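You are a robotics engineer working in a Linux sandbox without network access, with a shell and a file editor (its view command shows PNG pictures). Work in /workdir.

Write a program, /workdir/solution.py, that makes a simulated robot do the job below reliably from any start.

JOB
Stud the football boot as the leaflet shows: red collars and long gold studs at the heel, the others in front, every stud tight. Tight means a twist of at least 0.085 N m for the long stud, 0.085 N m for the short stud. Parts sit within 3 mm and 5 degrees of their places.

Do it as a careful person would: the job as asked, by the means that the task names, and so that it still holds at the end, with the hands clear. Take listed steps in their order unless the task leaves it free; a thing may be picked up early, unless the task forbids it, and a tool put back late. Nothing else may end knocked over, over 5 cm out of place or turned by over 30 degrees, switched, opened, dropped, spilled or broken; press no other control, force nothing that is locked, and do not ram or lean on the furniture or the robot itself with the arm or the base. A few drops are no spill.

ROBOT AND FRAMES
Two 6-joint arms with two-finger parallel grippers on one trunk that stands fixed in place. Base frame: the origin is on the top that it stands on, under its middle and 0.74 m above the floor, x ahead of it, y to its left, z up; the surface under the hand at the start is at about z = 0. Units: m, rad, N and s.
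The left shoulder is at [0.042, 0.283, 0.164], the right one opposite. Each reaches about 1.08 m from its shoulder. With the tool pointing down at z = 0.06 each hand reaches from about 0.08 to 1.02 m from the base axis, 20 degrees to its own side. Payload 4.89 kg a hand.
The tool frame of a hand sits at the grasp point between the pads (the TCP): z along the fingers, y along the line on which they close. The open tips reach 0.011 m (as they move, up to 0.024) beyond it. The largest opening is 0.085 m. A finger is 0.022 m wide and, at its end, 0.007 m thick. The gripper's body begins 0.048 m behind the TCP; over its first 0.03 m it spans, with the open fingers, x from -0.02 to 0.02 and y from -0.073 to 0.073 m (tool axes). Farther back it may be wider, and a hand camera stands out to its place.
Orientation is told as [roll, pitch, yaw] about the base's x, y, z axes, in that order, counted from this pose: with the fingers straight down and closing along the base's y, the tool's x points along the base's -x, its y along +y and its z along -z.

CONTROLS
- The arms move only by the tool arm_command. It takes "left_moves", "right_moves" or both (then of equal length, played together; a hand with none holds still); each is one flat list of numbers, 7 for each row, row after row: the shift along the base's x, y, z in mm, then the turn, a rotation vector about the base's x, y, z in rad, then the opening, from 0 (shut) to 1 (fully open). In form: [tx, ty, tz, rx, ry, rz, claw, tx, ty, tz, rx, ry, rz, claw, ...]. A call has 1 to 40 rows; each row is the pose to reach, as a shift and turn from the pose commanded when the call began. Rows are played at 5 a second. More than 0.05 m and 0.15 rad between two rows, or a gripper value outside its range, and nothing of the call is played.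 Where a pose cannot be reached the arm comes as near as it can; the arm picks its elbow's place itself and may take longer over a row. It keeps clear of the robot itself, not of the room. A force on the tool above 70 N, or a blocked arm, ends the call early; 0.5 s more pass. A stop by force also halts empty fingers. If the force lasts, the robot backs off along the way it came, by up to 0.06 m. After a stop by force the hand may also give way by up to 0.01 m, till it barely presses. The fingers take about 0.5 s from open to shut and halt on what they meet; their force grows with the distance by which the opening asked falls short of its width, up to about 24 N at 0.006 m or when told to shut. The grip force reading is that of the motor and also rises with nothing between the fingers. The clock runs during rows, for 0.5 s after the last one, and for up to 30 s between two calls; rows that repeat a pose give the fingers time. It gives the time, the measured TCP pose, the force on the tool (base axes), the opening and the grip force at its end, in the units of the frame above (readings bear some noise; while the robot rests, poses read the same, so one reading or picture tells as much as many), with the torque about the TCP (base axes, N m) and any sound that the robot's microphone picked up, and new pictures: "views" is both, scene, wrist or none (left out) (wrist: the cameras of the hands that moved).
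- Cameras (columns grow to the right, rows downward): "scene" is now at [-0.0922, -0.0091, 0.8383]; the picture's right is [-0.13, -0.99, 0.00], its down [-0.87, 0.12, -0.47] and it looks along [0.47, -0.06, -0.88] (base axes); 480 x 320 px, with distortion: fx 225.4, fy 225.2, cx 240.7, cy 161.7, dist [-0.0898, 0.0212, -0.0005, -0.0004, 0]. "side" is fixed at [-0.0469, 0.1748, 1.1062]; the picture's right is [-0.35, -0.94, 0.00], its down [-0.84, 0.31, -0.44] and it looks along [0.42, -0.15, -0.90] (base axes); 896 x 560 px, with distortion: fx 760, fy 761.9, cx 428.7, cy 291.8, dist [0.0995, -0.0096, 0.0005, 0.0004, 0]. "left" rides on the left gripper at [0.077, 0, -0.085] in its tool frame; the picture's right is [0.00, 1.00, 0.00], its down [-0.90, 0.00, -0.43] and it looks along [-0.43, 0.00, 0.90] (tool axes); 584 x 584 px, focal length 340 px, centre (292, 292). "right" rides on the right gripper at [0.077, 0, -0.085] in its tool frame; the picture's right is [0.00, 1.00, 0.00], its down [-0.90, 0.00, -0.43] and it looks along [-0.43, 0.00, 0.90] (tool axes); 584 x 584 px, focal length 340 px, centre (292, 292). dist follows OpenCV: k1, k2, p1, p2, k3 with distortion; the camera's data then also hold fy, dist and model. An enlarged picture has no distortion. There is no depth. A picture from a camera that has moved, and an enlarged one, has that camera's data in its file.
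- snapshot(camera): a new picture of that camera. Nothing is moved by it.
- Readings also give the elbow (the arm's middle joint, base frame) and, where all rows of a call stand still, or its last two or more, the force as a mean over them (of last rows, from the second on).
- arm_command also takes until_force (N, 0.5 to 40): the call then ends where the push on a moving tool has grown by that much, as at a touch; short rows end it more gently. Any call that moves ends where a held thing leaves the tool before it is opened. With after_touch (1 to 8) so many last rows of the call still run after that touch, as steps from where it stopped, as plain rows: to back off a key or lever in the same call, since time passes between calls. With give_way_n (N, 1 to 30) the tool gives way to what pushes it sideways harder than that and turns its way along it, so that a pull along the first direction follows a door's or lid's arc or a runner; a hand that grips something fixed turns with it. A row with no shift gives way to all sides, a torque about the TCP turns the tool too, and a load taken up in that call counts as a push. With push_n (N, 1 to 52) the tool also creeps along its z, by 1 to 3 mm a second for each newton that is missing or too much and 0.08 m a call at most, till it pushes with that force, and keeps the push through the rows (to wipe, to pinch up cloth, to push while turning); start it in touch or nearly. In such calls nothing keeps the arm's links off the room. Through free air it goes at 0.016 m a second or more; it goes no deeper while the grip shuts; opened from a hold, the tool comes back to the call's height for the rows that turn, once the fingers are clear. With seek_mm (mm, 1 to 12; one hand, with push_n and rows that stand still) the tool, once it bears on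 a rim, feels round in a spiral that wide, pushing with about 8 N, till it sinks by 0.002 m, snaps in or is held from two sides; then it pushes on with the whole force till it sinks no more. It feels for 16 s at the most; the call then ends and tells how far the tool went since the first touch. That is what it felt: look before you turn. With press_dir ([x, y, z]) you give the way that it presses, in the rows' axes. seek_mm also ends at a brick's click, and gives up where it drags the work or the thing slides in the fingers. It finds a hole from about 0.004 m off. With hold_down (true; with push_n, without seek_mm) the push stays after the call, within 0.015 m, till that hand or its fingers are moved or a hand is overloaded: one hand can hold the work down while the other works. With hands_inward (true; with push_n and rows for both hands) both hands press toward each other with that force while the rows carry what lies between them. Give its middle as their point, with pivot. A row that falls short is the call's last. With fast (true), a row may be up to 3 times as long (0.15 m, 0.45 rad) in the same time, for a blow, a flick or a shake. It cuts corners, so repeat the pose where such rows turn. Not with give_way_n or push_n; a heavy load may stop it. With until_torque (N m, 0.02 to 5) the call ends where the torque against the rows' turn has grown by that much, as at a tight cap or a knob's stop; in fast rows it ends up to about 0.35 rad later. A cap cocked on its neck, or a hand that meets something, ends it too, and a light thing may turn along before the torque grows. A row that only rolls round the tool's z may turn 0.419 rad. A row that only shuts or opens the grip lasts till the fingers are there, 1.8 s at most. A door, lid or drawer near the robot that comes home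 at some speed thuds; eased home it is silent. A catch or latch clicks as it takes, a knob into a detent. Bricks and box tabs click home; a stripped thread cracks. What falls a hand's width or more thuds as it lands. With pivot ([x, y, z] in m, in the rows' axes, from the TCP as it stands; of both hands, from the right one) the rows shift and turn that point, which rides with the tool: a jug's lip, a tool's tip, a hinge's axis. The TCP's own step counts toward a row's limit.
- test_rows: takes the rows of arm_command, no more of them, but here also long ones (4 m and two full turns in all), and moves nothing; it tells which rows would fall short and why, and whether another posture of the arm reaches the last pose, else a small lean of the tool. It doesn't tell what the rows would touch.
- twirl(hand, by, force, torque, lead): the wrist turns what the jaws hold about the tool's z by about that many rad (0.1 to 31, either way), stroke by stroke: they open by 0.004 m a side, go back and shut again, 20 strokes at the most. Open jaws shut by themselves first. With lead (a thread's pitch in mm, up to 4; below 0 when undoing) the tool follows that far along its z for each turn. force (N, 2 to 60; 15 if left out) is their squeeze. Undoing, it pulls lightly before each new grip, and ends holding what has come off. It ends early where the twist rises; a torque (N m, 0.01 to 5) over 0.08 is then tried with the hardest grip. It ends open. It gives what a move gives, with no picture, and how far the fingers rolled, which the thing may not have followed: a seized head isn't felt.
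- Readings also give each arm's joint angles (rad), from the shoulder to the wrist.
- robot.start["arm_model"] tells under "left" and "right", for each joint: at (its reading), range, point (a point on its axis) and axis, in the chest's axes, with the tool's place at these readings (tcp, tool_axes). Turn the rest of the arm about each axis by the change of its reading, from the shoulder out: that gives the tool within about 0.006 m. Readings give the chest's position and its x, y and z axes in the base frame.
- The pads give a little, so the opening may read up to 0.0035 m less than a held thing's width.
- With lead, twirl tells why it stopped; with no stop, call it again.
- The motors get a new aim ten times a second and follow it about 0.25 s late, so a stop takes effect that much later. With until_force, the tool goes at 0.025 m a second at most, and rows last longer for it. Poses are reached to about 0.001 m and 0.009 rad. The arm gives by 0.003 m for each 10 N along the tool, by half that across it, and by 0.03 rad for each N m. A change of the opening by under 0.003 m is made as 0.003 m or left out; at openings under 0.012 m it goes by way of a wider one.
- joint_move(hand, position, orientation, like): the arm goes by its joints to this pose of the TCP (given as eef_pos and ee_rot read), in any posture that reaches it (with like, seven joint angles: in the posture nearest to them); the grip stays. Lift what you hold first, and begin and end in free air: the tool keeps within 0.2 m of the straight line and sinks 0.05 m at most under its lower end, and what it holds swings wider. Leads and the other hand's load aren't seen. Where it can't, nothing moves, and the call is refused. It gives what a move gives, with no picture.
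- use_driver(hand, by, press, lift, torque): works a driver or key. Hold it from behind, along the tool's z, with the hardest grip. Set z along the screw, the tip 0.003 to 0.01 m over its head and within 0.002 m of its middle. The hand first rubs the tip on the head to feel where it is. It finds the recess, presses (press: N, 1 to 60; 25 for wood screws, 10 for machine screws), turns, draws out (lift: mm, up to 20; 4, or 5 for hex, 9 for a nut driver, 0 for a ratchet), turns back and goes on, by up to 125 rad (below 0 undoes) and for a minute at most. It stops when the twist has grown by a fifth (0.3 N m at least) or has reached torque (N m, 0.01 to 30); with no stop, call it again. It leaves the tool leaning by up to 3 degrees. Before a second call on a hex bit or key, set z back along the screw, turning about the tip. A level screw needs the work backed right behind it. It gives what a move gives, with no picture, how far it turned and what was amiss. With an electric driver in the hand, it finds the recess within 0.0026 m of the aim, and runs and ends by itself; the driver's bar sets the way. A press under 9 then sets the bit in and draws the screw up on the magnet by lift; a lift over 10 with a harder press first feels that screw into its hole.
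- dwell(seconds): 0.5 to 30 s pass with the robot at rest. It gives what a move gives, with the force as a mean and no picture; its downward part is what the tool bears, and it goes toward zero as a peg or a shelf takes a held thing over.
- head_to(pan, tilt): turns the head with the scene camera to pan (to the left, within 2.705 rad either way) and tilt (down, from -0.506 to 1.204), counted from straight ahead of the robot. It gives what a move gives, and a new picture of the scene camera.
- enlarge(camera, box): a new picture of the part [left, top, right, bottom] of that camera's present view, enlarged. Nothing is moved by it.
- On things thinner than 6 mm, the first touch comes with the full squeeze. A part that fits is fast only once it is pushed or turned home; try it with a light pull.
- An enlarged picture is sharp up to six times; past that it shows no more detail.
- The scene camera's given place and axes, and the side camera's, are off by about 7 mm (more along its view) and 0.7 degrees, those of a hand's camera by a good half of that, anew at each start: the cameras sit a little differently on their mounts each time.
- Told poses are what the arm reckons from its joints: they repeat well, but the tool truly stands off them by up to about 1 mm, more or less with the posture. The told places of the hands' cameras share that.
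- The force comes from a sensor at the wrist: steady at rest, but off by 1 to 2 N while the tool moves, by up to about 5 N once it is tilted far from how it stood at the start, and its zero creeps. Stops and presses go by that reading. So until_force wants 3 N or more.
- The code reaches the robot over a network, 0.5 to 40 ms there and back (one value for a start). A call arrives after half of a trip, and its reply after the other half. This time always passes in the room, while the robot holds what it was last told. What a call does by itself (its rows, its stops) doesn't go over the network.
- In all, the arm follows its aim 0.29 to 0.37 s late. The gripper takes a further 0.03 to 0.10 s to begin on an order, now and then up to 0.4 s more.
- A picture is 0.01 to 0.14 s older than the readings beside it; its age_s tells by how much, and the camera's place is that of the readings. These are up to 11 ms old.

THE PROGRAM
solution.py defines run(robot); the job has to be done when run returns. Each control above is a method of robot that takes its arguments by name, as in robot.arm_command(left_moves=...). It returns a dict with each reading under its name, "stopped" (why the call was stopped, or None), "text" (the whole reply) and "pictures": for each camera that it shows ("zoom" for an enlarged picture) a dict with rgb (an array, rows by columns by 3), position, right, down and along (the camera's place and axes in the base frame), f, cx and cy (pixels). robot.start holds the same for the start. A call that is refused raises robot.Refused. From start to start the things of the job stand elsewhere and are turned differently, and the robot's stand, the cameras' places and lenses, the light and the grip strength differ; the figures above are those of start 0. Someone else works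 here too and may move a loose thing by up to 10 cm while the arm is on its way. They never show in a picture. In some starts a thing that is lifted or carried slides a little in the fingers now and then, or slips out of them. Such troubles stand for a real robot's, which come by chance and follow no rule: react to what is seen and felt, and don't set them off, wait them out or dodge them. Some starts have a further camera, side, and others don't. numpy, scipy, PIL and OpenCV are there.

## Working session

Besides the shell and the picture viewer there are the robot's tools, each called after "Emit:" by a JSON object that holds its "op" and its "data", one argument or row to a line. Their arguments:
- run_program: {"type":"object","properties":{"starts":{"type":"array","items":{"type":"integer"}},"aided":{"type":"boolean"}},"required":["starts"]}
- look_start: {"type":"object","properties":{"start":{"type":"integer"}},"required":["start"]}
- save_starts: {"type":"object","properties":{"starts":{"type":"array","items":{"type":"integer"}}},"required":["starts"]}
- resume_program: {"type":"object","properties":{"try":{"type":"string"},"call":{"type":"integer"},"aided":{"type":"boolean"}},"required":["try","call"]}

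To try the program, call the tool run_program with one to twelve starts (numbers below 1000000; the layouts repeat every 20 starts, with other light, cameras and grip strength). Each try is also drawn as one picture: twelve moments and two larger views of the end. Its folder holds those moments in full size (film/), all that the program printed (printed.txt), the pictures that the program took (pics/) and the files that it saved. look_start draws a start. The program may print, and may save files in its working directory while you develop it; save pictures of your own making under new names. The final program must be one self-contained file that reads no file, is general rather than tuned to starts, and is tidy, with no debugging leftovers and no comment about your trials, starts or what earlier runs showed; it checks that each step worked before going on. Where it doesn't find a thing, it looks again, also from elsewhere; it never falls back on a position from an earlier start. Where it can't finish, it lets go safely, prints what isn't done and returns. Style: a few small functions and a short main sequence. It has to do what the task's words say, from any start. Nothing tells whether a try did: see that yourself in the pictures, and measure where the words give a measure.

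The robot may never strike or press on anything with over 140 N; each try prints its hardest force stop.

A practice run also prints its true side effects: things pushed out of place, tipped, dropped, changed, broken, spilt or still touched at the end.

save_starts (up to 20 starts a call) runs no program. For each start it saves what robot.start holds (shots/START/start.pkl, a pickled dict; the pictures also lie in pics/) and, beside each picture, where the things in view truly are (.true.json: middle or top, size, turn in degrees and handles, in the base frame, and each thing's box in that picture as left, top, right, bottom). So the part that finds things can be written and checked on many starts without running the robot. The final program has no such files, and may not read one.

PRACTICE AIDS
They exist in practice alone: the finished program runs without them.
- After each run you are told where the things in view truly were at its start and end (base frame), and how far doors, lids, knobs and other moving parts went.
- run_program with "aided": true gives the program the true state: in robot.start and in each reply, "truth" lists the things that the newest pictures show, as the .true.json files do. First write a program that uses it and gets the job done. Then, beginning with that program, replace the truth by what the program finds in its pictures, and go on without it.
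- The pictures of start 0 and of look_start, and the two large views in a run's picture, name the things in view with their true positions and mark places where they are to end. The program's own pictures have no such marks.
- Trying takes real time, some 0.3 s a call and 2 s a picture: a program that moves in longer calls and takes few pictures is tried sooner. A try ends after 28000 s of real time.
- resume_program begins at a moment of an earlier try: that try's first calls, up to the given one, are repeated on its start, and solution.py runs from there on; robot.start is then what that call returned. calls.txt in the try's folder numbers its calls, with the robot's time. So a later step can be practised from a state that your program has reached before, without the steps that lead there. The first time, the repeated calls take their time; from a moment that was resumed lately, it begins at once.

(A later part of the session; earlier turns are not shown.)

Emit:
{"op": "run_program", "data": {
  "starts": [90507,64033,73100,73101,73102,73103,73104,73105,73106,73107,73108,73109]
}}

```text
start 90507: the program ran to its end; ended at 1497 s after 448 calls; force stops 0; side effects: none; picture: runs/065_start90507/film.png
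truly, at the start (base frame, m): football boot middle [0.357, 0.09, 0.086], turned -1.0 degrees; red stud collar middle [0.364, 0.3, 0.014], turned -89.0 degrees; red stud collar middle [0.306, 0.21, 0.014], turned -89.0 degrees; yellow stud collar middle [0.312, 0.304, 0.014], turned 56.0 degrees; yellow stud collar middle [0.305, 0.255, 0.014], turned -89.0 degrees; yellow stud collar middle [0.365, 0.255, 0.014], turned -89.0 degrees; yellow stud collar middle [0.366, 0.21, 0.014], turned -89.0 degrees; long stud middle [0.296, -0.219, 0.025], turned -90.0 degrees; long stud middle [0.356, -0.264, 0.025], turned -90.0 degrees; short stud middle [0.296, -0.174, 0.023], turned -90.0 degrees; short stud middle [0.356, -0.174, 0.023], turned -90.0 degrees; short stud middle [0.356, -0.219, 0.023], turned -90.0 degrees; short stud middle [0.296, -0.264, 0.023], turned -90.0 degrees; boot leaflet middle [0.568, 0.398, 0.133], turned -92.0 degrees; stud board middle [0.326, -0.219, 0.01], turned -90.0 degrees; collar board middle [0.335, 0.255, 0.005], turned -89.0 degrees
truly, at the end (base frame, m): football boot middle [0.357, 0.088, 0.086], turned -2.0 degrees; red stud collar middle [0.259, 0.111, 0.169], turned -90.0 degrees; red stud collar middle [0.258, 0.07, 0.169], turned -90.0 degrees; yellow stud collar middle [0.388, 0.116, 0.169], turned 33.0 degrees; yellow stud collar middle [0.385, 0.058, 0.169], turned -91.0 degrees; yellow stud collar middle [0.442, 0.108, 0.169], turned -90.0 degrees; yellow stud collar middle [0.441, 0.064, 0.169], turned -39.0 degrees; long stud middle [0.258, 0.07, 0.178], turned 82.0 degrees; long stud middle [0.259, 0.112, 0.178], turned 83.0 degrees; short stud middle [0.441, 0.064, 0.176], turned 83.0 degrees; short stud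 middle [0.442, 0.108, 0.176], turned 82.0 degrees; short stud middle [0.386, 0.058, 0.176], turned 86.0 degrees; short stud middle [0.387, 0.116, 0.176], turned 82.0 degrees
yellow collar for socket 3: the fingers came down on something

start 64033: the program ran to its end; ended at 1474 s after 439 calls; force stops 0; side effects: none; picture: runs/065_start64033/film.png
truly, at the start (base frame, m): football boot middle [0.319, -0.047, 0.086], turned 30.0 degrees; red stud collar middle [0.315, 0.275, 0.014], turned -90.0 degrees; red stud collar middle [0.255, 0.185, 0.014], turned -90.0 degrees; yellow stud collar middle [0.255, 0.275, 0.014], turned -90.0 degrees; yellow stud collar middle [0.255, 0.23, 0.014], turned -90.0 degrees; yellow stud collar middle [0.315, 0.23, 0.014], turned -90.0 degrees; yellow stud collar middle [0.299, 0.188, 0.014], turned 52.0 degrees; long stud middle [0.25, -0.282, 0.025], turned -94.0 degrees; long stud middle [0.306, -0.332, 0.025], turned -94.0 degrees; short stud middle [0.253, -0.238, 0.023], turned -94.0 degrees; short stud middle [0.313, -0.242, 0.023], turned -94.0 degrees; short stud middle [0.31, -0.287, 0.023], turned -94.0 degrees; short stud middle [0.246, -0.327, 0.023], turned -94.0 degrees; boot leaflet middle [0.504, 0.337, 0.133], turned -84.0 degrees; stud board middle [0.28, -0.285, 0.01], turned -94.0 degrees; yellow duster middle [0.371, -0.528, 0.022], its own corners [[0.342, -0.574, 0.001], [0.256, -0.515, 0.001], [0.408, -0.556, 0.052], [0.43, -0.611, 0.001]], 20% lying open
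truly, at the end (base frame, m): football boot middle [0.319, -0.048, 0.086], turned 30.0 degrees; red stud collar middle [0.245, -0.114, 0.169], turned -91.0 degrees; red stud collar middle [0.224, -0.078, 0.169], turned -91.0 degrees; yellow stud collar middle [0.404, -0.024, 0.169], turned -91.0 degrees; yellow stud collar middle [0.382, 0.014, 0.169], turned -91.0 degrees; yellow stud collar middle [0.36, -0.058, 0.169], turned -67.0 degrees; yellow stud collar middle [0.331, -0.008, 0.169], turned 25.0 degrees; long stud middle [0.224, -0.078, 0.178], turned 82.0 degrees; long stud middle [0.245, -0.114, 0.178], turned 83.0 degrees; short stud middle [0.36, -0.058, 0.176], turned 83.0 degrees; short stud middle [0.404, -0.024, 0.176], turned 82.0 degrees; short stud middle [0.331, -0.007, 0.176], turned 80.0 degrees; short stud middle [0.382, 0.014, 0.176], turned 83.0 degrees

start 73100: the program ran to its end; ended at 1415 s after 434 calls; force stops 0; side effects: none; picture: runs/065_start73100/film.png
truly, at the start (base frame, m): football boot middle [0.306, -0.011, 0.086], turned -74.0 degrees; red stud collar middle [0.31, 0.272, 0.014], turned -91.0 degrees; red stud collar middle [0.249, 0.183, 0.014], turned -91.0 degrees; yellow stud collar middle [0.25, 0.273, 0.014], turned -91.0 degrees; yellow stud collar middle [0.25, 0.228, 0.014], turned -91.0 degrees; yellow stud collar middle [0.31, 0.227, 0.014], turned -91.0 degrees; yellow stud collar middle [0.309, 0.182, 0.014], turned -91.0 degrees; long stud middle [0.26, -0.289, 0.025], turned -87.0 degrees; long stud middle [0.322, -0.331, 0.025], turned -87.0 degrees; short stud middle [0.258, -0.244, 0.023], turned -87.0 degrees; short stud middle [0.318, -0.241, 0.023], turned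 -87.0 degrees; short stud middle [0.32, -0.286, 0.023], turned -87.0 degrees; short stud middle [0.262, -0.333, 0.023], turned -87.0 degrees; boot leaflet middle [0.514, 0.36, 0.133], turned -91.0 degrees
truly, at the end (base frame, m): football boot middle [0.306, -0.013, 0.086], turned -75.0 degrees; red stud collar middle [0.301, 0.087, 0.169], turned -114.0 degrees; red stud collar middle [0.26, 0.077, 0.169], turned -61.0 degrees; yellow stud collar middle [0.341, -0.034, 0.169], turned -91.0 degrees; yellow stud collar middle [0.349, -0.088, 0.169], turned -92.0 degrees; yellow stud collar middle [0.286, -0.049, 0.169], turned -115.0 degrees; yellow stud collar middle [0.307, -0.1, 0.169], turned -121.0 degrees; long stud middle [0.3, 0.088, 0.178], turned 83.0 degrees; long stud middle [0.26, 0.077, 0.178], turned 83.0 degrees; short stud middle [0.307, -0.1, 0.176], turned 83.0 degrees; short stud middle [0.285, -0.049, 0.176], turned 82.0 degrees; short stud middle [0.341, -0.034, 0.176], turned 83.0 degrees; short stud middle [0.349, -0.089, 0.176], turned 83.0 degrees

start 73101: the program ran to its end; ended at 1470 s after 437 calls; force stops 0; side effects: none; picture: runs/065_start73101/film.png
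truly, at the start (base frame, m): football boot middle [0.352, 0.093, 0.086], turned -82.0 degrees; red stud collar middle [0.348, 0.377, 0.014], turned -171.0 degrees; red stud collar middle [0.324, 0.275, 0.014], turned -49.0 degrees; yellow stud collar middle [0.305, 0.375, 0.014], turned -90.0 degrees; yellow stud collar middle [0.305, 0.33, 0.014], turned -90.0 degrees; yellow stud collar middle [0.365, 0.33, 0.014], turned -90.0 degrees; yellow stud collar middle [0.365, 0.285, 0.014], turned -90.0 degrees; long stud middle [0.309, -0.192, 0.025], turned -88.0 degrees; long stud middle [0.371, -0.235, 0.025], turned -88.0 degrees; short stud middle [0.308, -0.147, 0.023], turned -88.0 degrees; short stud middle [0.368, -0.145, 0.023], turned -88.0 degrees; short stud middle [0.369, -0.19, 0.023], turned -88.0 degrees; short stud middle [0.311, -0.237, 0.023], turned -88.0 degrees; boot leaflet middle [0.57, 0.38, 0.133], turned -91.0 degrees; stud board middle [0.339, -0.191, 0.01], turned -88.0 degrees; collar board middle [0.335, 0.33, 0.005], turned -90.0 degrees
truly, at the end (base frame, m): football boot middle [0.352, 0.09, 0.086], turned -82.0 degrees; red stud collar middle [0.318, 0.185, 0.169], turned -172.0 degrees; red stud collar middle [0.36, 0.191, 0.169], turned -20.0 degrees; yellow stud collar middle [0.385, 0.065, 0.169], turned -91.0 degrees; yellow stud collar middle [0.328, 0.057, 0.169], turned -90.0 degrees; yellow stud collar middle [0.385, 0.01, 0.169], turned -90.0 degrees; yellow stud collar middle [0.342, 0.004, 0.169], turned -108.0 degrees; long stud middle [0.36, 0.19, 0.178], turned 83.0 degrees; long stud middle [0.318, 0.185, 0.178], turned 83.0 degrees; short stud middle [0.385, 0.009, 0.176], turned 82.0 degrees; short stud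 middle [0.385, 0.065, 0.176], turned 83.0 degrees; short stud middle [0.327, 0.057, 0.176], turned 83.0 degrees; short stud middle [0.342, 0.003, 0.176], turned 82.0 degrees

start 73102: the program ran to its end; ended at 1468 s after 447 calls; force stops 0; side effects: none; picture: runs/065_start73102/film.png
truly, at the start (base frame, m): football boot middle [0.284, 0.022, 0.086], turned -98.0 degrees; red stud collar middle [0.315, 0.325, 0.014], turned -90.0 degrees; red stud collar middle [0.255, 0.235, 0.014], turned -90.0 degrees; yellow stud collar middle [0.255, 0.325, 0.014], turned -90.0 degrees; yellow stud collar middle [0.243, 0.273, 0.014], turned -170.0 degrees; yellow stud collar middle [0.315, 0.28, 0.014], turned -90.0 degrees; yellow stud collar middle [0.315, 0.235, 0.014], turned -90.0 degrees; long stud middle [0.248, -0.238, 0.025], turned -91.0 degrees; long stud middle [0.307, -0.283, 0.025], turned -91.0 degrees; short stud middle [0.248, -0.193, 0.023], turned -91.0 degrees; short stud middle [0.308, -0.193, 0.023], turned -91.0 degrees; short stud middle [0.308, -0.238, 0.023], turned -91.0 degrees; short stud middle [0.247, -0.283, 0.023], turned -91.0 degrees; boot leaflet middle [0.494, 0.334, 0.133], turned -97.0 degrees; stud board middle [0.278, -0.238, 0.01], turned -91.0 degrees
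truly, at the end (base frame, m): football boot middle [0.284, 0.02, 0.086], turned -98.0 degrees; red stud collar middle [0.318, 0.114, 0.169], turned -90.0 degrees; red stud collar middle [0.277, 0.12, 0.169], turned -132.0 degrees; yellow stud collar middle [0.309, -0.014, 0.169], turned -91.0 degrees; yellow stud collar middle [0.294, -0.067, 0.169], turned -170.0 degrees; yellow stud collar middle [0.251, -0.006, 0.169], turned -91.0 degrees; yellow stud collar middle [0.25, -0.062, 0.169], turned -121.0 degrees; long stud middle [0.276, 0.119, 0.178], turned 84.0 degrees; long stud middle [0.318, 0.114, 0.178], turned 84.0 degrees; short stud middle [0.294, -0.068, 0.176], turned 23.0 degrees; short stud middle [0.308, -0.014, 0.176], turned 83.0 degrees; short stud middle [0.25, -0.062, 0.176], turned 83.0 degrees; short stud middle [0.251, -0.006, 0.176], turned 84.0 degrees
red collar for socket 2: it is no longer where it was seen

start 73103: the program ran to its end; ended at 1507 s after 452 calls; force stops 0; side effects: none; picture: runs/065_start73103/film.png
truly, at the start (base frame, m): football boot middle [0.287, 0.008, 0.086], turned 157.0 degrees; red stud collar middle [0.317, 0.306, 0.014], turned -95.0 degrees; red stud collar middle [0.249, 0.222, 0.014], turned -95.0 degrees; yellow stud collar middle [0.257, 0.312, 0.014], turned -95.0 degrees; yellow stud collar middle [0.253, 0.267, 0.014], turned -95.0 degrees; yellow stud collar middle [0.313, 0.262, 0.014], turned -95.0 degrees; yellow stud collar middle [0.308, 0.217, 0.014], turned -95.0 degrees; long stud middle [0.259, -0.219, 0.025], turned -84.0 degrees; long stud middle [0.323, -0.258, 0.025], turned -84.0 degrees; short stud middle [0.254, -0.175, 0.023], turned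 -84.0 degrees; short stud middle [0.314, -0.169, 0.023], turned -84.0 degrees; short stud middle [0.319, -0.214, 0.023], turned -84.0 degrees; short stud middle [0.263, -0.264, 0.023], turned -84.0 degrees; boot leaflet middle [0.488, 0.351, 0.133], turned -88.0 degrees; stud board middle [0.289, -0.217, 0.01], turned -84.0 degrees
truly, at the end (base frame, m): football boot middle [0.285, 0.007, 0.086], turned 157.0 degrees; red stud collar middle [0.383, -0.012, 0.169], turned -96.0 degrees; red stud collar middle [0.367, -0.051, 0.169], turned -96.0 degrees; yellow stud collar middle [0.246, -0.008, 0.169], turned -80.0 degrees; yellow stud collar middle [0.269, 0.046, 0.169], turned -95.0 degrees; yellow stud collar middle [0.217, 0.061, 0.169], turned -95.0 degrees; yellow stud collar middle [0.199, 0.021, 0.169], turned -120.0 degrees; long stud middle [0.367, -0.051, 0.178], turned 85.0 degrees; long stud middle [0.384, -0.012, 0.178], turned 82.0 degrees; short stud middle [0.246, -0.008, 0.176], turned 83.0 degrees; short stud middle [0.199, 0.02, 0.176], turned 82.0 degrees; short stud middle [0.269, 0.046, 0.176], turned 83.0 degrees; short stud middle [0.216, 0.061, 0.176], turned 82.0 degrees
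yellow collar for socket 5: it is not between the fingers

start 73104: the program ran to its end; ended at 1505 s after 445 calls; force stops 0; side effects: none; picture: runs/065_start73104/film.png
truly, at the start (base frame, m): football boot middle [0.275, 0.132, 0.086], turned -74.0 degrees; red stud collar middle [0.312, 0.441, 0.014], turned -4.0 degrees; red stud collar middle [0.255, 0.335, 0.014], turned -90.0 degrees; yellow stud collar middle [0.255, 0.425, 0.014], turned -90.0 degrees; yellow stud collar middle [0.255, 0.38, 0.014], turned -90.0 degrees; yellow stud collar middle [0.301, 0.373, 0.014], turned -25.0 degrees; yellow stud collar middle [0.315, 0.335, 0.014], turned -90.0 degrees; long stud middle [0.257, -0.112, 0.025], turned -97.0 degrees; long stud middle [0.311, -0.164, 0.025], turned -97.0 degrees; short stud middle [0.263, -0.068, 0.023], turned -97.0 degrees; short stud middle [0.322, -0.075, 0.023], turned -97.0 degrees; short stud middle [0.317, -0.12, 0.023], turned -97.0 degrees; short stud middle [0.251, -0.157, 0.023], turned -97.0 degrees; stud board middle [0.287, -0.116, 0.01], turned -97.0 degrees
truly, at the end (base frame, m): football boot middle [0.275, 0.13, 0.086], turned -74.0 degrees; red stud collar middle [0.229, 0.219, 0.169], turned -1.0 degrees; red stud collar middle [0.269, 0.23, 0.169], turned -120.0 degrees; yellow stud collar middle [0.277, 0.042, 0.169], turned -91.0 degrees; yellow stud collar middle [0.311, 0.109, 0.169], turned -68.0 degrees; yellow stud collar middle [0.319, 0.054, 0.169], turned -26.0 degrees; yellow stud collar middle [0.256, 0.093, 0.169], turned -91.0 degrees; long stud middle [0.228, 0.218, 0.178], turned 66.0 degrees; long stud middle [0.269, 0.23, 0.178], turned 83.0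 degrees; short stud middle [0.255, 0.093, 0.176], turned 21.0 degrees; short stud middle [0.319, 0.054, 0.176], turned 22.0 degrees; short stud middle [0.311, 0.109, 0.176], turned 80.0 degrees; short stud middle [0.277, 0.042, 0.176], turned 86.0 degrees

start 73105: the program ran to its end; ended at 1507 s after 458 calls; force stops 0; side effects: none; picture: runs/065_start73105/film.png
truly, at the start (base frame, m): football boot middle [0.208, 0.033, 0.086], turned -128.0 degrees; red stud collar middle [0.265, 0.325, 0.014], turned -90.0 degrees; red stud collar middle [0.205, 0.235, 0.014], turned -90.0 degrees; yellow stud collar middle [0.194, 0.344, 0.014], turned -47.0 degrees; yellow stud collar middle [0.205, 0.28, 0.014], turned -90.0 degrees; yellow stud collar middle [0.265, 0.28, 0.014], turned -90.0 degrees; yellow stud collar middle [0.263, 0.219, 0.014], turned -94.0 degrees; long stud middle [0.211, -0.238, 0.025], turned -90.0 degrees; long stud middle [0.271, -0.283, 0.025], turned -90.0 degrees; short stud middle [0.211, -0.193, 0.023], turned -90.0 degrees; short stud middle [0.271, -0.193, 0.023], turned -90.0 degrees; short stud middle [0.271, -0.238, 0.023], turned -90.0 degrees; short stud middle [0.211, -0.283, 0.023], turned -90.0 degrees; boot leaflet middle [0.464, 0.374, 0.133], turned -90.0 degrees
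truly, at the end (base frame, m): football boot middle [0.207, 0.032, 0.086], turned -128.0 degrees; red stud collar middle [0.284, 0.096, 0.169], turned -54.0 degrees; red stud collar middle [0.251, 0.122, 0.169], turned -90.0 degrees; yellow stud collar middle [0.172, -0.049, 0.169], turned -33.0 degrees; yellow stud collar middle [0.211, -0.01, 0.169], turned -61.0 degrees; yellow stud collar middle [0.167, 0.025, 0.169], turned -91.0 degrees; yellow stud collar middle [0.138, -0.022, 0.169], turned -65.0 degrees; long stud middle [0.284, 0.096, 0.178], turned 84.0 degrees; long stud middle [0.25, 0.122, 0.178], turned 84.0 degrees; short stud middle [0.166, 0.026, 0.176], turned 82.0 degrees; short stud middle [0.173, -0.049, 0.176], turned 83.0 degrees; short stud middle [0.138, -0.022, 0.176], turned 82.0 degrees; short stud middle [0.212, -0.01, 0.176], turned 23.0 degrees
red collar for socket 1: it is not between the fingers

start 73106: the program ran to its end; ended at 1486 s after 436 calls; force stops 0; side effects: none; picture: runs/065_start73106/film.png
truly, at the start (base frame, m): football boot middle [0.301, -0.006, 0.086], turned -87.0 degrees; red stud collar middle [0.31, 0.329, 0.014], turned -92.0 degrees; red stud collar middle [0.248, 0.241, 0.014], turned -92.0 degrees; yellow stud collar middle [0.25, 0.331, 0.014], turned -92.0 degrees; yellow stud collar middle [0.249, 0.286, 0.014], turned -92.0 degrees; yellow stud collar middle [0.309, 0.284, 0.014], turned -92.0 degrees; yellow stud collar middle [0.308, 0.239, 0.014], turned -92.0 degrees; long stud middle [0.25, -0.245, 0.025], turned -84.0 degrees; long stud middle [0.314, -0.284, 0.025], turned -84.0 degrees; short stud middle [0.246, -0.201, 0.023], turned -84.0 degrees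; short stud middle [0.305, -0.195, 0.023], turned -84.0 degrees; short stud middle [0.31, -0.239, 0.023], turned -84.0 degrees; short stud middle [0.255, -0.29, 0.023], turned -84.0 degrees; boot leaflet middle [0.516, 0.339, 0.133], turned -87.0 degrees; stud board middle [0.28, -0.242, 0.01], turned -84.0 degrees
truly, at the end (base frame, m): football boot middle [0.299, -0.008, 0.086], turned -87.0 degrees; red stud collar middle [0.272, 0.088, 0.169], turned -93.0 degrees; red stud collar middle [0.314, 0.09, 0.169], turned -92.0 degrees; yellow stud collar middle [0.33, -0.037, 0.169], turned -93.0 degrees; yellow stud collar middle [0.283, -0.094, 0.169], turned -92.0 degrees; yellow stud collar middle [0.273, -0.04, 0.169], turned -92.0 degrees; yellow stud collar middle [0.327, -0.092, 0.169], turned -93.0 degrees; long stud middle [0.273, 0.088, 0.178], turned 80.0 degrees; long stud middle [0.315, 0.091, 0.178], turned 66.0 degrees; short stud middle [0.33, -0.037, 0.176], turned 83.0 degrees; short stud middle [0.326, -0.092, 0.176], turned 21.0 degrees; short stud middle [0.282, -0.094, 0.176], turned 82.0 degrees; short stud middle [0.272, -0.04, 0.176], turned 83.0 degrees

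start 73107: the program ran to its end; ended at 1444 s after 434 calls; force stops 0; side effects: none; picture: runs/065_start73107/film.png
truly, at the start (base frame, m): football boot middle [0.357, 0.09, 0.086], turned -1.0 degrees; red stud collar middle [0.364, 0.3, 0.014], turned -89.0 degrees; red stud collar middle [0.306, 0.21, 0.014], turned -89.0 degrees; yellow stud collar middle [0.312, 0.304, 0.014], turned 56.0 degrees; yellow stud collar middle [0.305, 0.255, 0.014], turned -89.0 degrees; yellow stud collar middle [0.365, 0.255, 0.014], turned -89.0 degrees; yellow stud collar middle [0.366, 0.21, 0.014], turned -89.0 degrees; long stud middle [0.296, -0.219, 0.025], turned -90.0 degrees; long stud middle [0.356, -0.264, 0.025], turned -90.0 degrees; short stud middle [0.296, -0.174, 0.023], turned -90.0 degrees; short stud middle [0.356, -0.174, 0.023], turned -90.0 degrees; short stud middle [0.356, -0.219, 0.023], turned -90.0 degrees; short stud middle [0.296, -0.264, 0.023], turned -90.0 degrees; boot leaflet middle [0.568, 0.398, 0.133], turned -92.0 degrees; stud board middle [0.326, -0.219, 0.01], turned -90.0 degrees; collar board middle [0.335, 0.255, 0.005], turned -89.0 degrees
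truly, at the end (base frame, m): football boot middle [0.357, 0.089, 0.086], turned -2.0 degrees; red stud collar middle [0.26, 0.113, 0.169], turned -90.0 degrees; red stud collar middle [0.259, 0.071, 0.169], turned -61.0 degrees; yellow stud collar middle [0.443, 0.108, 0.169], turned 57.0 degrees; yellow stud collar middle [0.388, 0.116, 0.169], turned -90.0 degrees; yellow stud collar middle [0.386, 0.059, 0.169], turned -90.0 degrees; yellow stud collar middle [0.441, 0.064, 0.169], turned -43.0 degrees; long stud middle [0.259, 0.071, 0.178], turned 85.0 degrees; long stud middle [0.26, 0.113, 0.178], turned 86.0 degrees; short stud middle [0.441, 0.064, 0.176], turned 76.0 degrees; short stud middle [0.443, 0.108, 0.176], turned 85.0 degrees; short stud middle [0.388, 0.117, 0.176], turned 85.0 degrees; short stud middle [0.386, 0.059, 0.176], turned 85.0 degrees

start 73108: the program ran to its end; ended at 1469 s after 440 calls; force stops 0; side effects: none; picture: runs/065_start73108/film.png
truly, at the start (base frame, m): football boot middle [0.308, 0.009, 0.086], turned 167.0 degrees; red stud collar middle [0.349, 0.283, 0.014], turned -108.0 degrees; red stud collar middle [0.315, 0.185, 0.014], turned 159.0 degrees; yellow stud collar middle [0.303, 0.267, 0.014], turned -91.0 degrees; yellow stud collar middle [0.302, 0.222, 0.014], turned -91.0 degrees; yellow stud collar middle [0.362, 0.221, 0.014], turned -91.0 degrees; yellow stud collar middle [0.361, 0.176, 0.014], turned -91.0 degrees; long stud middle [0.305, -0.268, 0.025], turned -90.0 degrees; long stud middle [0.364, -0.314, 0.025], turned -90.0 degrees; short stud middle [0.305, -0.223, 0.023], turned -90.0 degrees; short stud middle [0.365, -0.224, 0.023], turned -90.0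 degrees; short stud middle [0.365, -0.269, 0.023], turned -90.0 degrees; short stud middle [0.304, -0.313, 0.023], turned -90.0 degrees; boot leaflet middle [0.571, 0.339, 0.133], turned -90.0 degrees; collar board middle [0.332, 0.221, 0.005], turned -91.0 degrees
truly, at the end (base frame, m): football boot middle [0.305, 0.008, 0.086], turned 168.0 degrees; red stud collar middle [0.406, 0.008, 0.169], turned -109.0 degrees; red stud collar middle [0.397, -0.033, 0.169], turned 145.0 degrees; yellow stud collar middle [0.282, 0.043, 0.169], turned -91.0 degrees; yellow stud collar middle [0.27, -0.013, 0.169], turned -91.0 degrees; yellow stud collar middle [0.218, 0.005, 0.169], turned -91.0 degrees; yellow stud collar middle [0.227, 0.048, 0.169], turned -91.0 degrees; long stud middle [0.397, -0.033, 0.178], turned 68.0 degrees; long stud middle [0.406, 0.008, 0.178], turned 90.0 degrees; short stud middle [0.218, 0.005, 0.176], turned 87.0 degrees; short stud middle [0.282, 0.043, 0.176], turned 83.0 degrees; short stud middle [0.227, 0.048, 0.176], turned 82.0 degrees; short stud middle [0.27, -0.014, 0.176], turned 82.0 degrees

start 73109: the program ran to its end; ended at 1425 s after 442 calls; force stops 0; side effects: none; picture: runs/065_start73109/film.png
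truly, at the start (base frame, m): football boot middle [0.237, -0.024, 0.086], turned -95.0 degrees; red stud collar middle [0.259, 0.278, 0.014], turned -86.0 degrees; red stud collar middle [0.206, 0.184, 0.014], turned -86.0 degrees; yellow stud collar middle [0.199, 0.274, 0.014], turned -86.0 degrees; yellow stud collar middle [0.202, 0.229, 0.014], turned -86.0 degrees; yellow stud collar middle [0.258, 0.241, 0.014], turned 34.0 degrees; yellow stud collar middle [0.265, 0.189, 0.014], turned -86.0 degrees; long stud middle [0.202, -0.262, 0.025], turned -96.0 degrees; long stud middle [0.257, -0.313, 0.025], turned -96.0 degrees; short stud middle [0.206, -0.217, 0.023], turned -96.0 degrees; short stud middle [0.266, -0.223, 0.023], turned -96.0 degrees; short stud middle [0.262, -0.268, 0.023], turned -96.0 degrees; short stud middle [0.197, -0.306, 0.023], turned -96.0 degrees; boot leaflet middle [0.448, 0.345, 0.133], turned -91.0 degrees
truly, at the end (base frame, m): football boot middle [0.237, -0.025, 0.086], turned -95.0 degrees; red stud collar middle [0.225, 0.074, 0.169], turned -86.0 degrees; red stud collar middle [0.266, 0.071, 0.169], turned -72.0 degrees; yellow stud collar middle [0.206, -0.052, 0.169], turned -57.0 degrees; yellow stud collar middle [0.208, -0.108, 0.169], turned -86.0 degrees; yellow stud collar middle [0.263, -0.057, 0.169], turned 35.0 degrees; yellow stud collar middle [0.252, -0.111, 0.169], turned -116.0 degrees; long stud middle [0.266, 0.071, 0.178], turned 21.0 degrees; long stud middle [0.224, 0.074, 0.178], turned 82.0 degrees; short stud middle [0.207, -0.108, 0.176], turned 143.0 degrees; short stud middle [0.263, -0.057, 0.176], turned 83.0 degrees; short stud middle [0.251, -0.112, 0.176], turned 83.0 degrees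; short stud middle [0.205, -0.052, 0.176], turned 22.0 degrees
```

View /workdir/runs/065_start73104/film.png

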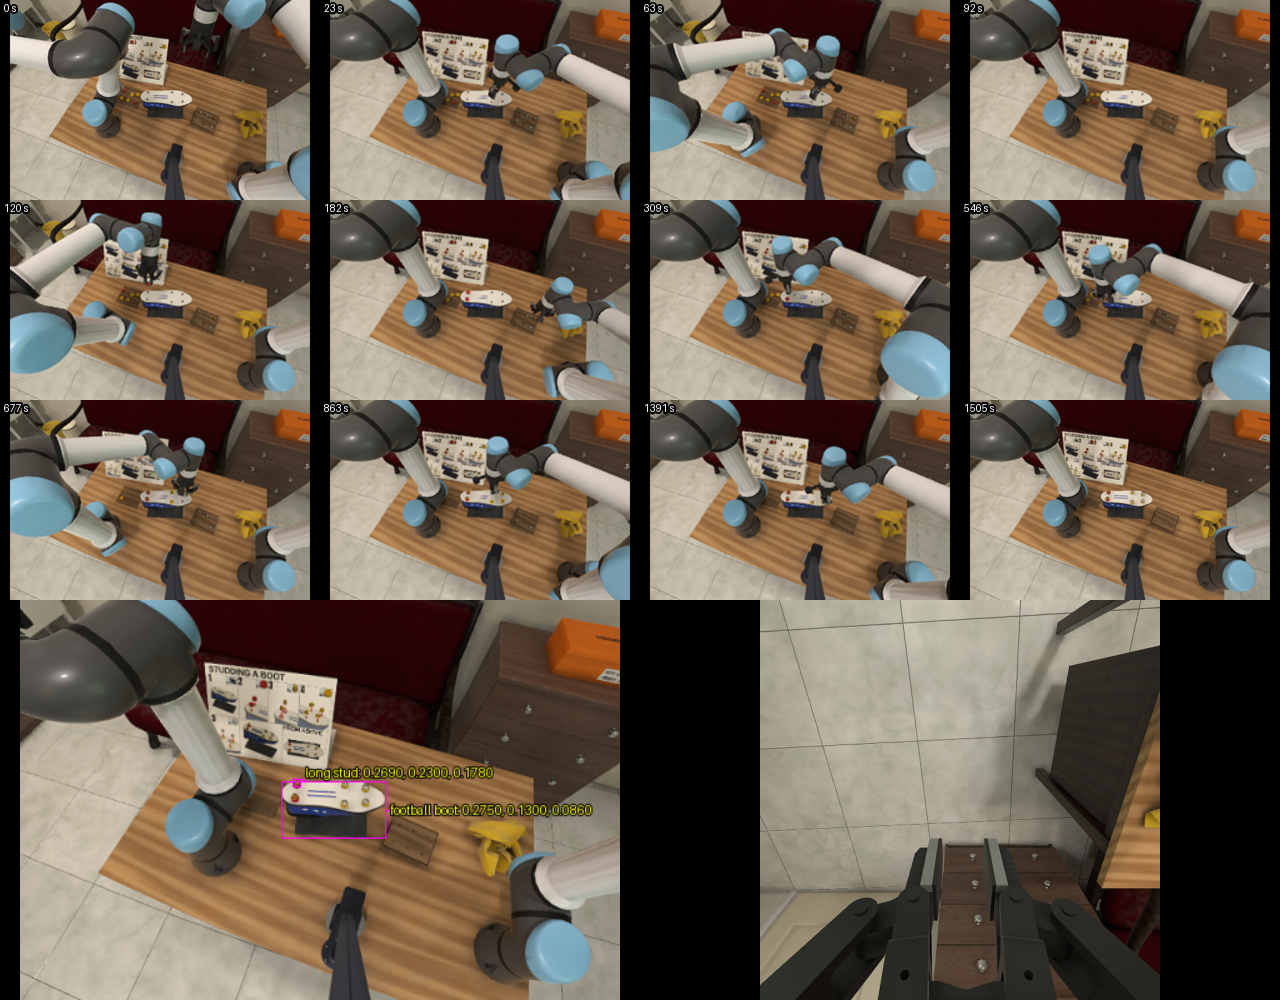

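Emit:
{"op": "run_program", "data": {
  "starts": [73110,73111,73112,73113,73114,73115,73116,73117,73118,73119]
}}

```text
start 73110: the program ran to its end; ended at 1680 s after 479 calls; force stops 0; side effects: none; picture: runs/066_start73110/film.png
truly, at the start (base frame, m): football boot middle [0.235, -0.026, 0.086], turned 33.0 degrees; red stud collar middle [0.271, 0.274, 0.014], turned -95.0 degrees; red stud collar middle [0.203, 0.189, 0.014], turned -95.0 degrees; yellow stud collar middle [0.229, 0.283, 0.014], turned -99.0 degrees; yellow stud collar middle [0.207, 0.234, 0.014], turned -95.0 degrees; yellow stud collar middle [0.267, 0.229, 0.014], turned -95.0 degrees; yellow stud collar middle [0.274, 0.175, 0.014], turned 34.0 degrees; long stud middle [0.198, -0.26, 0.025], turned -88.0 degrees; long stud middle [0.259, -0.303, 0.025], turned -88.0 degrees; short stud middle [0.196, -0.216, 0.023], turned -88.0 degrees; short stud middle [0.256, -0.213, 0.023], turned -88.0 degrees; short stud middle [0.258, -0.258, 0.023], turned -88.0 degrees; short stud middle [0.2, -0.305, 0.023], turned -88.0 degrees; boot leaflet middle [0.471, 0.344, 0.133], turned -81.0 degrees
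truly, at the end (base frame, m): football boot middle [0.234, -0.027, 0.086], turned 33.0 degrees; red stud collar middle [0.163, -0.097, 0.169], turned -95.0 degrees; red stud collar middle [0.14, -0.062, 0.169], turned -117.0 degrees; yellow stud collar middle [0.275, -0.035, 0.169], turned -99.0 degrees; yellow stud collar middle [0.293, 0.038, 0.169], turned -95.0 degrees; yellow stud collar middle [0.243, 0.014, 0.169], turned -96.0 degrees; yellow stud collar middle [0.317, 0.001, 0.17], turned 16.0 degrees; long stud middle [0.14, -0.062, 0.178], turned 84.0 degrees; long stud middle [0.163, -0.097, 0.178], turned 83.0 degrees; short stud middle [0.293, 0.038, 0.176], turned 83.0 degrees; short stud middle [0.275, -0.035, 0.176], turned 84.0 degrees; short stud middle [0.243, 0.014, 0.176], turned 46.0 degrees; short stud middle [0.317, 0.001, 0.182], turned 51.0 degrees
short stud for socket 3: it slipped out
short stud for socket 6: its thread did not catch
Not done: the short stud for socket 6.

start 73111: the program ran to its end; ended at 1430 s after 442 calls; force stops 0; side effects: none; picture: runs/066_start73111/film.png
truly, at the start (base frame, m): football boot middle [0.263, 0.03, 0.086], turned 6.0 degrees; red stud collar middle [0.259, 0.283, 0.014], turned -90.0 degrees; red stud collar middle [0.199, 0.193, 0.014], turned -90.0 degrees; yellow stud collar middle [0.199, 0.283, 0.014], turned -90.0 degrees; yellow stud collar middle [0.199, 0.238, 0.014], turned -90.0 degrees; yellow stud collar middle [0.259, 0.238, 0.014], turned -90.0 degrees; yellow stud collar middle [0.246, 0.188, 0.014], turned -8.0 degrees; long stud middle [0.205, -0.287, 0.025], turned -89.0 degrees; long stud middle [0.266, -0.33, 0.025], turned -89.0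 degrees; short stud middle [0.204, -0.242, 0.023], turned -89.0 degrees; short stud middle [0.264, -0.24, 0.023], turned -89.0 degrees; short stud middle [0.265, -0.285, 0.023], turned -89.0 degrees; short stud middle [0.206, -0.332, 0.023], turned -89.0 degrees; boot leaflet middle [0.45, 0.351, 0.133], turned -86.0 degrees
truly, at the end (base frame, m): football boot middle [0.263, 0.029, 0.086], turned 6.0 degrees; red stud collar middle [0.167, -0.001, 0.169], turned -92.0 degrees; red stud collar middle [0.163, 0.041, 0.169], turned -92.0 degrees; yellow stud collar middle [0.345, 0.059, 0.169], turned -62.0 degrees; yellow stud collar middle [0.295, 0.003, 0.169], turned -76.0 degrees; yellow stud collar middle [0.349, 0.016, 0.169], turned -92.0 degrees; yellow stud collar middle [0.29, 0.061, 0.169], turned -8.0 degrees; long stud middle [0.163, 0.041, 0.178], turned 82.0 degrees; long stud middle [0.167, -0.001, 0.178], turned 83.0 degrees; short stud middle [0.295, 0.003, 0.176], turned 82.0 degrees; short stud middle [0.349, 0.016, 0.176], turned 83.0 degrees; short stud middle [0.345, 0.059, 0.176], turned 83.0 degrees; short stud middle [0.29, 0.061, 0.176], turned 23.0 degrees

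start 73112: the program ran to its end; ended at 1473 s after 435 calls; force stops 0; side effects: none; picture: runs/066_start73112/film.png
truly, at the start (base frame, m): football boot middle [0.305, 0.008, 0.086], turned -77.0 degrees; red stud collar middle [0.322, 0.298, 0.014], turned -100.0 degrees; red stud collar middle [0.248, 0.219, 0.014], turned -100.0 degrees; yellow stud collar middle [0.263, 0.308, 0.014], turned -100.0 degrees; yellow stud collar middle [0.255, 0.263, 0.014], turned -100.0 degrees; yellow stud collar middle [0.315, 0.253, 0.014], turned -100.0 degrees; yellow stud collar middle [0.307, 0.209, 0.014], turned -100.0 degrees; long stud middle [0.25, -0.233, 0.025], turned -90.0 degrees; long stud middle [0.31, -0.278, 0.025], turned -90.0 degrees; short stud middle [0.25, -0.188, 0.023], turned -90.0 degrees; short stud middle [0.31, -0.188, 0.023], turned -90.0 degrees; short stud middle [0.31, -0.233, 0.023], turned -90.0 degrees; short stud middle [0.25, -0.278, 0.023], turned -90.0 degrees; boot leaflet middle [0.495, 0.382, 0.133], turned -91.0 degrees; collar board middle [0.285, 0.258, 0.005], turned -100.0 degrees; stud board middle [0.28, -0.233, 0.01], turned -90.0 degrees
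truly, at the end (base frame, m): football boot middle [0.305, 0.006, 0.086], turned -77.0 degrees; red stud collar middle [0.263, 0.097, 0.169], turned -102.0 degrees; red stud collar middle [0.304, 0.106, 0.169], turned -85.0 degrees; yellow stud collar middle [0.339, -0.017, 0.169], turned -101.0 degrees; yellow stud collar middle [0.345, -0.072, 0.169], turned -102.0 degrees; yellow stud collar middle [0.283, -0.03, 0.169], turned -102.0 degrees; yellow stud collar middle [0.302, -0.082, 0.169], turned -131.0 degrees; long stud middle [0.262, 0.097, 0.178], turned 83.0 degrees; long stud middle [0.303, 0.106, 0.178], turned 82.0 degrees; short stud middle [0.34, -0.017, 0.176], turned 81.0 degrees; short stud middle [0.283, -0.03, 0.176], turned -37.0 degrees; short stud middle [0.345, -0.072, 0.176], turned 81.0 degrees; short stud middle [0.302, -0.082, 0.176], turned 82.0 degrees

start 73113: the program ran to its end; ended at 1468 s after 435 calls; force stops 0; side effects: none; picture: runs/066_start73113/film.png
truly, at the start (base frame, m): football boot middle [0.319, -0.047, 0.086], turned 30.0 degrees; red stud collar middle [0.315, 0.275, 0.014], turned -90.0 degrees; red stud collar middle [0.255, 0.185, 0.014], turned -90.0 degrees; yellow stud collar middle [0.255, 0.275, 0.014], turned -90.0 degrees; yellow stud collar middle [0.255, 0.23, 0.014], turned -90.0 degrees; yellow stud collar middle [0.315, 0.23, 0.014], turned -90.0 degrees; yellow stud collar middle [0.299, 0.188, 0.014], turned 52.0 degrees; long stud middle [0.25, -0.282, 0.025], turned -94.0 degrees; long stud middle [0.306, -0.332, 0.025], turned -94.0 degrees; short stud middle [0.253, -0.238, 0.023], turned -94.0 degrees; short stud middle [0.313, -0.242, 0.023], turned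 -94.0 degrees; short stud middle [0.31, -0.287, 0.023], turned -94.0 degrees; short stud middle [0.246, -0.327, 0.023], turned -94.0 degrees; boot leaflet middle [0.504, 0.337, 0.133], turned -84.0 degrees
truly, at the end (base frame, m): football boot middle [0.319, -0.048, 0.086], turned 30.0 degrees; red stud collar middle [0.245, -0.115, 0.169], turned -90.0 degrees; red stud collar middle [0.223, -0.078, 0.169], turned -112.0 degrees; yellow stud collar middle [0.403, -0.024, 0.169], turned -90.0 degrees; yellow stud collar middle [0.382, 0.014, 0.169], turned -57.0 degrees; yellow stud collar middle [0.359, -0.058, 0.169], turned -90.0 degrees; yellow stud collar middle [0.331, -0.008, 0.169], turned 52.0 degrees; long stud middle [0.224, -0.078, 0.178], turned 83.0 degrees; long stud middle [0.245, -0.115, 0.178], turned 82.0 degrees; short stud middle [0.331, -0.008, 0.176], turned 84.0 degrees; short stud middle [0.404, -0.024, 0.176], turned 82.0 degrees; short stud middle [0.382, 0.014, 0.176], turned 82.0 degrees

start 73114: the program ran to its end; ended at 1560 s after 482 calls; force stops 0; side effects: none; picture: runs/066_start73114/film.png
truly, at the start (base frame, m): football boot middle [0.344, -0.014, 0.086], turned -79.0 degrees; red stud collar middle [0.371, 0.273, 0.014], turned -91.0 degrees; red stud collar middle [0.323, 0.173, 0.014], turned -10.0 degrees; yellow stud collar middle [0.311, 0.274, 0.014], turned -91.0 degrees; yellow stud collar middle [0.311, 0.229, 0.014], turned -91.0 degrees; yellow stud collar middle [0.371, 0.228, 0.014], turned -91.0 degrees; yellow stud collar middle [0.37, 0.183, 0.014], turned -91.0 degrees; long stud middle [0.302, -0.277, 0.025], turned -91.0 degrees; long stud middle [0.362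, -0.323, 0.025], turned -91.0 degrees; short stud middle [0.303, -0.232, 0.023], turned -91.0 degrees; short stud middle [0.363, -0.233, 0.023], turned -91.0 degrees; short stud middle [0.362, -0.278, 0.023], turned -91.0 degrees; short stud middle [0.302, -0.322, 0.023], turned -91.0 degrees; boot leaflet middle [0.573, 0.289, 0.133], turned -83.0 degrees; collar board middle [0.341, 0.229, 0.005], turned -91.0 degrees; stud board middle [0.332, -0.277, 0.01], turned -91.0 degrees
truly, at the end (base frame, m): football boot middle [0.344, -0.015, 0.086], turned -79.0 degrees; red stud collar middle [0.305, 0.077, 0.169], turned -89.0 degrees; red stud collar middle [0.346, 0.085, 0.169], turned -76.0 degrees; yellow stud collar middle [0.382, -0.095, 0.169], turned -110.0 degrees; yellow stud collar middle [0.321, -0.05, 0.169], turned -91.0 degrees; yellow stud collar middle [0.377, -0.039, 0.169], turned -92.0 degrees; yellow stud collar middle [0.339, -0.103, 0.169], turned -108.0 degrees; long stud middle [0.304, 0.077, 0.178], turned -96.0 degrees; long stud middle [0.346, 0.085, 0.178], turned 49.0 degrees; short stud middle [0.321, -0.05, 0.176], turned 85.0 degrees; short stud middle [0.381, -0.095, 0.176], turned 86.0 degrees; short stud middle [0.338, -0.103, 0.176], turned 86.0 degrees; short stud middle [0.378, -0.039, 0.176], turned 86.0 degrees
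red collar for socket 2: it is not between the fingers
long stud for socket 1: it slipped out

start 73115: the program ran to its end; ended at 1479 s after 438 calls; force stops 0; side effects: none; picture: runs/066_start73115/film.png
truly, at the start (base frame, m): football boot middle [0.301, 0.004, 0.086], turned -70.0 degrees; red stud collar middle [0.307, 0.322, 0.014], turned -83.0 degrees; red stud collar middle [0.258, 0.226, 0.014], turned -83.0 degrees; yellow stud collar middle [0.248, 0.315, 0.014], turned -83.0 degrees; yellow stud collar middle [0.253, 0.271, 0.014], turned -83.0 degrees; yellow stud collar middle [0.313, 0.278, 0.014], turned -83.0 degrees; yellow stud collar middle [0.318, 0.233, 0.014], turned -83.0 degrees; long stud middle [0.255, -0.24, 0.025], turned -90.0 degrees; long stud middle [0.315, -0.285, 0.025], turned -90.0 degrees; short stud middle [0.255, -0.195, 0.023], turned -90.0 degrees; short stud middle [0.315, -0.195, 0.023], turned -90.0 degrees; short stud middle [0.315, -0.24, 0.023], turned -90.0 degrees; short stud middle [0.255, -0.285, 0.023], turned -90.0 degrees; boot leaflet middle [0.504, 0.4, 0.133], turned -91.0 degrees; stud board middle [0.285, -0.24, 0.01], turned -90.0 degrees
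truly, at the end (base frame, m): football boot middle [0.301, 0.003, 0.086], turned -70.0 degrees; red stud collar middle [0.287, 0.102, 0.169], turned -84.0 degrees; red stud collar middle [0.248, 0.088, 0.169], turned -84.0 degrees; yellow stud collar middle [0.339, -0.016, 0.169], turned -84.0 degrees; yellow stud collar middle [0.35, -0.069, 0.169], turned -83.0 degrees; yellow stud collar middle [0.284, -0.035, 0.169], turned -84.0 degrees; yellow stud collar middle [0.309, -0.084, 0.169], turned -84.0 degrees; long stud middle [0.248, 0.088, 0.178], turned 82.0 degrees; long stud middle [0.287, 0.102, 0.178], turned 82.0 degrees; short stud middle [0.35, -0.07, 0.176], turned 82.0 degrees; short stud middle [0.309, -0.085, 0.176], turned 143.0 degrees; short stud middle [0.283, -0.035, 0.176], turned 82.0 degrees; short stud middle [0.338, -0.016, 0.176], turned 84.0 degrees

start 73116: the program ran to its end; ended at 1449 s after 447 calls; force stops 0; side effects: none; picture: runs/066_start73116/film.png
truly, at the start (base frame, m): football boot middle [0.295, -0.061, 0.086], turned -3.0 degrees; red stud collar middle [0.315, 0.325, 0.014], turned -90.0 degrees; red stud collar middle [0.255, 0.235, 0.014], turned -90.0 degrees; yellow stud collar middle [0.255, 0.325, 0.014], turned -90.0 degrees; yellow stud collar middle [0.236, 0.288, 0.014], turned -154.0 degrees; yellow stud collar middle [0.315, 0.28, 0.014], turned -90.0 degrees; yellow stud collar middle [0.315, 0.235, 0.014], turned -90.0 degrees; long stud middle [0.247, -0.216, 0.025], turned -90.0 degrees; long stud middle [0.307, -0.261, 0.025], turned -90.0 degrees; short stud middle [0.247, -0.171, 0.023], turned -90.0 degrees; short stud middle [0.307, -0.171, 0.023], turned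 -90.0 degrees; short stud middle [0.307, -0.216, 0.023], turned -90.0 degrees; short stud middle [0.247, -0.261, 0.023], turned -90.0 degrees; boot leaflet middle [0.505, 0.314, 0.133], turned -96.0 degrees; stud board middle [0.277, -0.216, 0.01], turned -90.0 degrees; yellow duster middle [0.371, -0.478, 0.022], its own corners [[0.342, -0.524, 0.001], [0.256, -0.465, 0.001], [0.408, -0.506, 0.052], [0.43, -0.561, 0.001]], 20% lying open
truly, at the end (base frame, m): football boot middle [0.294, -0.063, 0.086], turned -3.0 degrees; red stud collar middle [0.196, -0.078, 0.169], turned -91.0 degrees; red stud collar middle [0.197, -0.036, 0.169], turned -88.0 degrees; yellow stud collar middle [0.381, -0.046, 0.169], turned -93.0 degrees; yellow stud collar middle [0.377, -0.09, 0.169], turned -147.0 degrees; yellow stud collar middle [0.326, -0.035, 0.169], turned -91.0 degrees; yellow stud collar middle [0.323, -0.093, 0.169], turned -91.0 degrees; long stud middle [0.198, -0.036, 0.178], turned 82.0 degrees; long stud middle [0.195, -0.078, 0.178], turned 83.0 degrees; short stud middle [0.326, -0.035, 0.176], turned 22.0 degrees; short stud middle [0.323, -0.093, 0.176], turned 22.0 degrees; short stud middle [0.381, -0.045, 0.176], turned 83.0 degrees; short stud middle [0.378, -0.089, 0.176], turned 78.0 degrees
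red collar for socket 1: it is no longer where it was seen

start 73117: the program ran to its end; ended at 1502 s after 436 calls; force stops 0; side effects: none; picture: runs/066_start73117/film.png
truly, at the start (base frame, m): football boot middle [0.254, -0.02, 0.086], turned 178.0 degrees; red stud collar middle [0.315, 0.326, 0.014], turned -89.0 degrees; red stud collar middle [0.258, 0.235, 0.014], turned -89.0 degrees; yellow stud collar middle [0.255, 0.325, 0.014], turned -89.0 degrees; yellow stud collar middle [0.257, 0.28, 0.014], turned -89.0 degrees; yellow stud collar middle [0.317, 0.281, 0.014], turned -89.0 degrees; yellow stud collar middle [0.318, 0.236, 0.014], turned -89.0 degrees; long stud middle [0.255, -0.218, 0.025], turned -87.0 degrees; long stud middle [0.317, -0.26, 0.025], turned -87.0 degrees; short stud middle [0.253, -0.174, 0.023], turned -87.0 degrees; short stud middle [0.313, -0.17, 0.023], turned -87.0 degrees; short stud middle [0.315, -0.215, 0.023], turned -87.0 degrees; short stud middle [0.257, -0.263, 0.023], turned -87.0 degrees; boot leaflet middle [0.509, 0.336, 0.133], turned -78.0 degrees; stud board middle [0.285, -0.217, 0.01], turned -87.0 degrees
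truly, at the end (base frame, m): football boot middle [0.252, -0.021, 0.086], turned 178.0 degrees; red stud collar middle [0.349, -0.045, 0.169], turned -89.0 degrees; red stud collar middle [0.351, -0.003, 0.169], turned -89.0 degrees; yellow stud collar middle [0.223, 0.01, 0.169], turned -88.0 degrees; yellow stud collar middle [0.167, -0.039, 0.169], turned -89.0 degrees; yellow stud collar middle [0.221, -0.048, 0.169], turned -89.0 degrees; yellow stud collar middle [0.169, 0.005, 0.169], turned -89.0 degrees; long stud middle [0.351, -0.003, 0.178], turned 85.0 degrees; long stud middle [0.35, -0.045, 0.178], turned 86.0 degrees; short stud middle [0.223, 0.01, 0.176], turned 86.0 degrees; short stud middle [0.221, -0.048, 0.176], turned 86.0 degrees; short stud middle [0.168, 0.004, 0.176], turned 85.0 degrees; short stud middle [0.167, -0.04, 0.176], turned 86.0 degrees

start 73118: the program ran to its end; ended at 1468 s after 439 calls; force stops 0; side effects: none; picture: runs/066_start73118/film.png
truly, at the start (base frame, m): football boot middle [0.279, -0.034, 0.086], turned 36.0 degrees; red stud collar middle [0.306, 0.284, 0.014], turned -86.0 degrees; red stud collar middle [0.259, 0.181, 0.014], turned 119.0 degrees; yellow stud collar middle [0.246, 0.28, 0.014], turned -86.0 degrees; yellow stud collar middle [0.249, 0.235, 0.014], turned -86.0 degrees; yellow stud collar middle [0.328, 0.237, 0.014], turned -88.0 degrees; yellow stud collar middle [0.326, 0.175, 0.014], turned -130.0 degrees; long stud middle [0.252, -0.262, 0.025], turned -89.0 degrees; long stud middle [0.313, -0.306, 0.025], turned -89.0 degrees; short stud middle [0.252, -0.217, 0.023], turned -89.0 degrees; short stud middle [0.312, -0.216, 0.023], turned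 -89.0 degrees; short stud middle [0.312, -0.261, 0.023], turned -89.0 degrees; short stud middle [0.253, -0.307, 0.023], turned -89.0 degrees; boot leaflet middle [0.495, 0.328, 0.133], turned -96.0 degrees; collar board middle [0.279, 0.237, 0.005], turned -86.0 degrees
truly, at the end (base frame, m): football boot middle [0.278, -0.034, 0.086], turned 36.0 degrees; red stud collar middle [0.211, -0.107, 0.169], turned -87.0 degrees; red stud collar middle [0.186, -0.073, 0.169], turned 118.0 degrees; yellow stud collar middle [0.319, -0.04, 0.169], turned -86.0 degrees; yellow stud collar middle [0.286, 0.007, 0.169], turned -65.0 degrees; yellow stud collar middle [0.334, 0.033, 0.169], turned -88.0 degrees; yellow stud collar middle [0.36, -0.002, 0.169], turned -132.0 degrees; long stud middle [0.186, -0.074, 0.178], turned 82.0 degrees; long stud middle [0.211, -0.108, 0.178], turned 83.0 degrees; short stud middle [0.335, 0.034, 0.176], turned 83.0 degrees; short stud middle [0.32, -0.04, 0.176], turned 82.0 degrees; short stud middle [0.36, -0.002, 0.176], turned 82.0 degrees; short stud middle [0.286, 0.007, 0.176], turned 82.0 degrees

start 73119: the program ran to its end; ended at 1485 s after 444 calls; force stops 0; side effects: none; picture: runs/066_start73119/film.png
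truly, at the start (base frame, m): football boot middle [0.248, -0.075, 0.086], turned 107.0 degrees; red stud collar middle [0.265, 0.225, 0.014], turned -90.0 degrees; red stud collar middle [0.205, 0.135, 0.014], turned -90.0 degrees; yellow stud collar middle [0.205, 0.225, 0.014], turned -90.0 degrees; yellow stud collar middle [0.205, 0.18, 0.014], turned -90.0 degrees; yellow stud collar middle [0.265, 0.18, 0.014], turned -90.0 degrees; yellow stud collar middle [0.265, 0.135, 0.014], turned -90.0 degrees; long stud middle [0.195, -0.329, 0.025], turned -90.0 degrees; long stud middle [0.255, -0.374, 0.025], turned -90.0 degrees; short stud middle [0.195, -0.284, 0.023], turned -90.0 degrees; short stud middle [0.255, -0.284, 0.023], turned -90.0 degrees; short stud middle [0.255, -0.329, 0.023], turned -90.0 degrees; short stud middle [0.195, -0.374, 0.023], turned -90.0 degrees; boot leaflet middle [0.441, 0.304, 0.133], turned -88.0 degrees; yellow duster middle [0.322, -0.578, 0.022], its own corners [[0.292, -0.624, 0.001], [0.207, -0.565, 0.001], [0.358, -0.606, 0.052], [0.38, -0.661, 0.001]], 20% lying open
truly, at the end (base frame, m): football boot middle [0.246, -0.075, 0.086], turned 106.0 degrees; red stud collar middle [0.253, -0.175, 0.169], turned -91.0 degrees; red stud collar middle [0.294, -0.163, 0.169], turned -60.0 degrees; yellow stud collar middle [0.243, 0.013, 0.169], turned -89.0 degrees; yellow stud collar middle [0.2, 0.0, 0.169], turned -93.0 degrees; yellow stud collar middle [0.21, -0.055, 0.169], turned -98.0 degrees; yellow stud collar middle [0.265, -0.038, 0.169], turned -90.0 degrees; long stud middle [0.254, -0.175, 0.178], turned 22.0 degrees; long stud middle [0.294, -0.163, 0.178], turned 83.0 degrees; short stud middle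 [0.21, -0.055, 0.176], turned 8.0 degrees; short stud middle [0.265, -0.038, 0.176], turned 142.0 degrees; short stud middle [0.243, 0.013, 0.176], turned 82.0 degrees; short stud middle [0.201, 0.0, 0.176], turned 21.0 degrees
```

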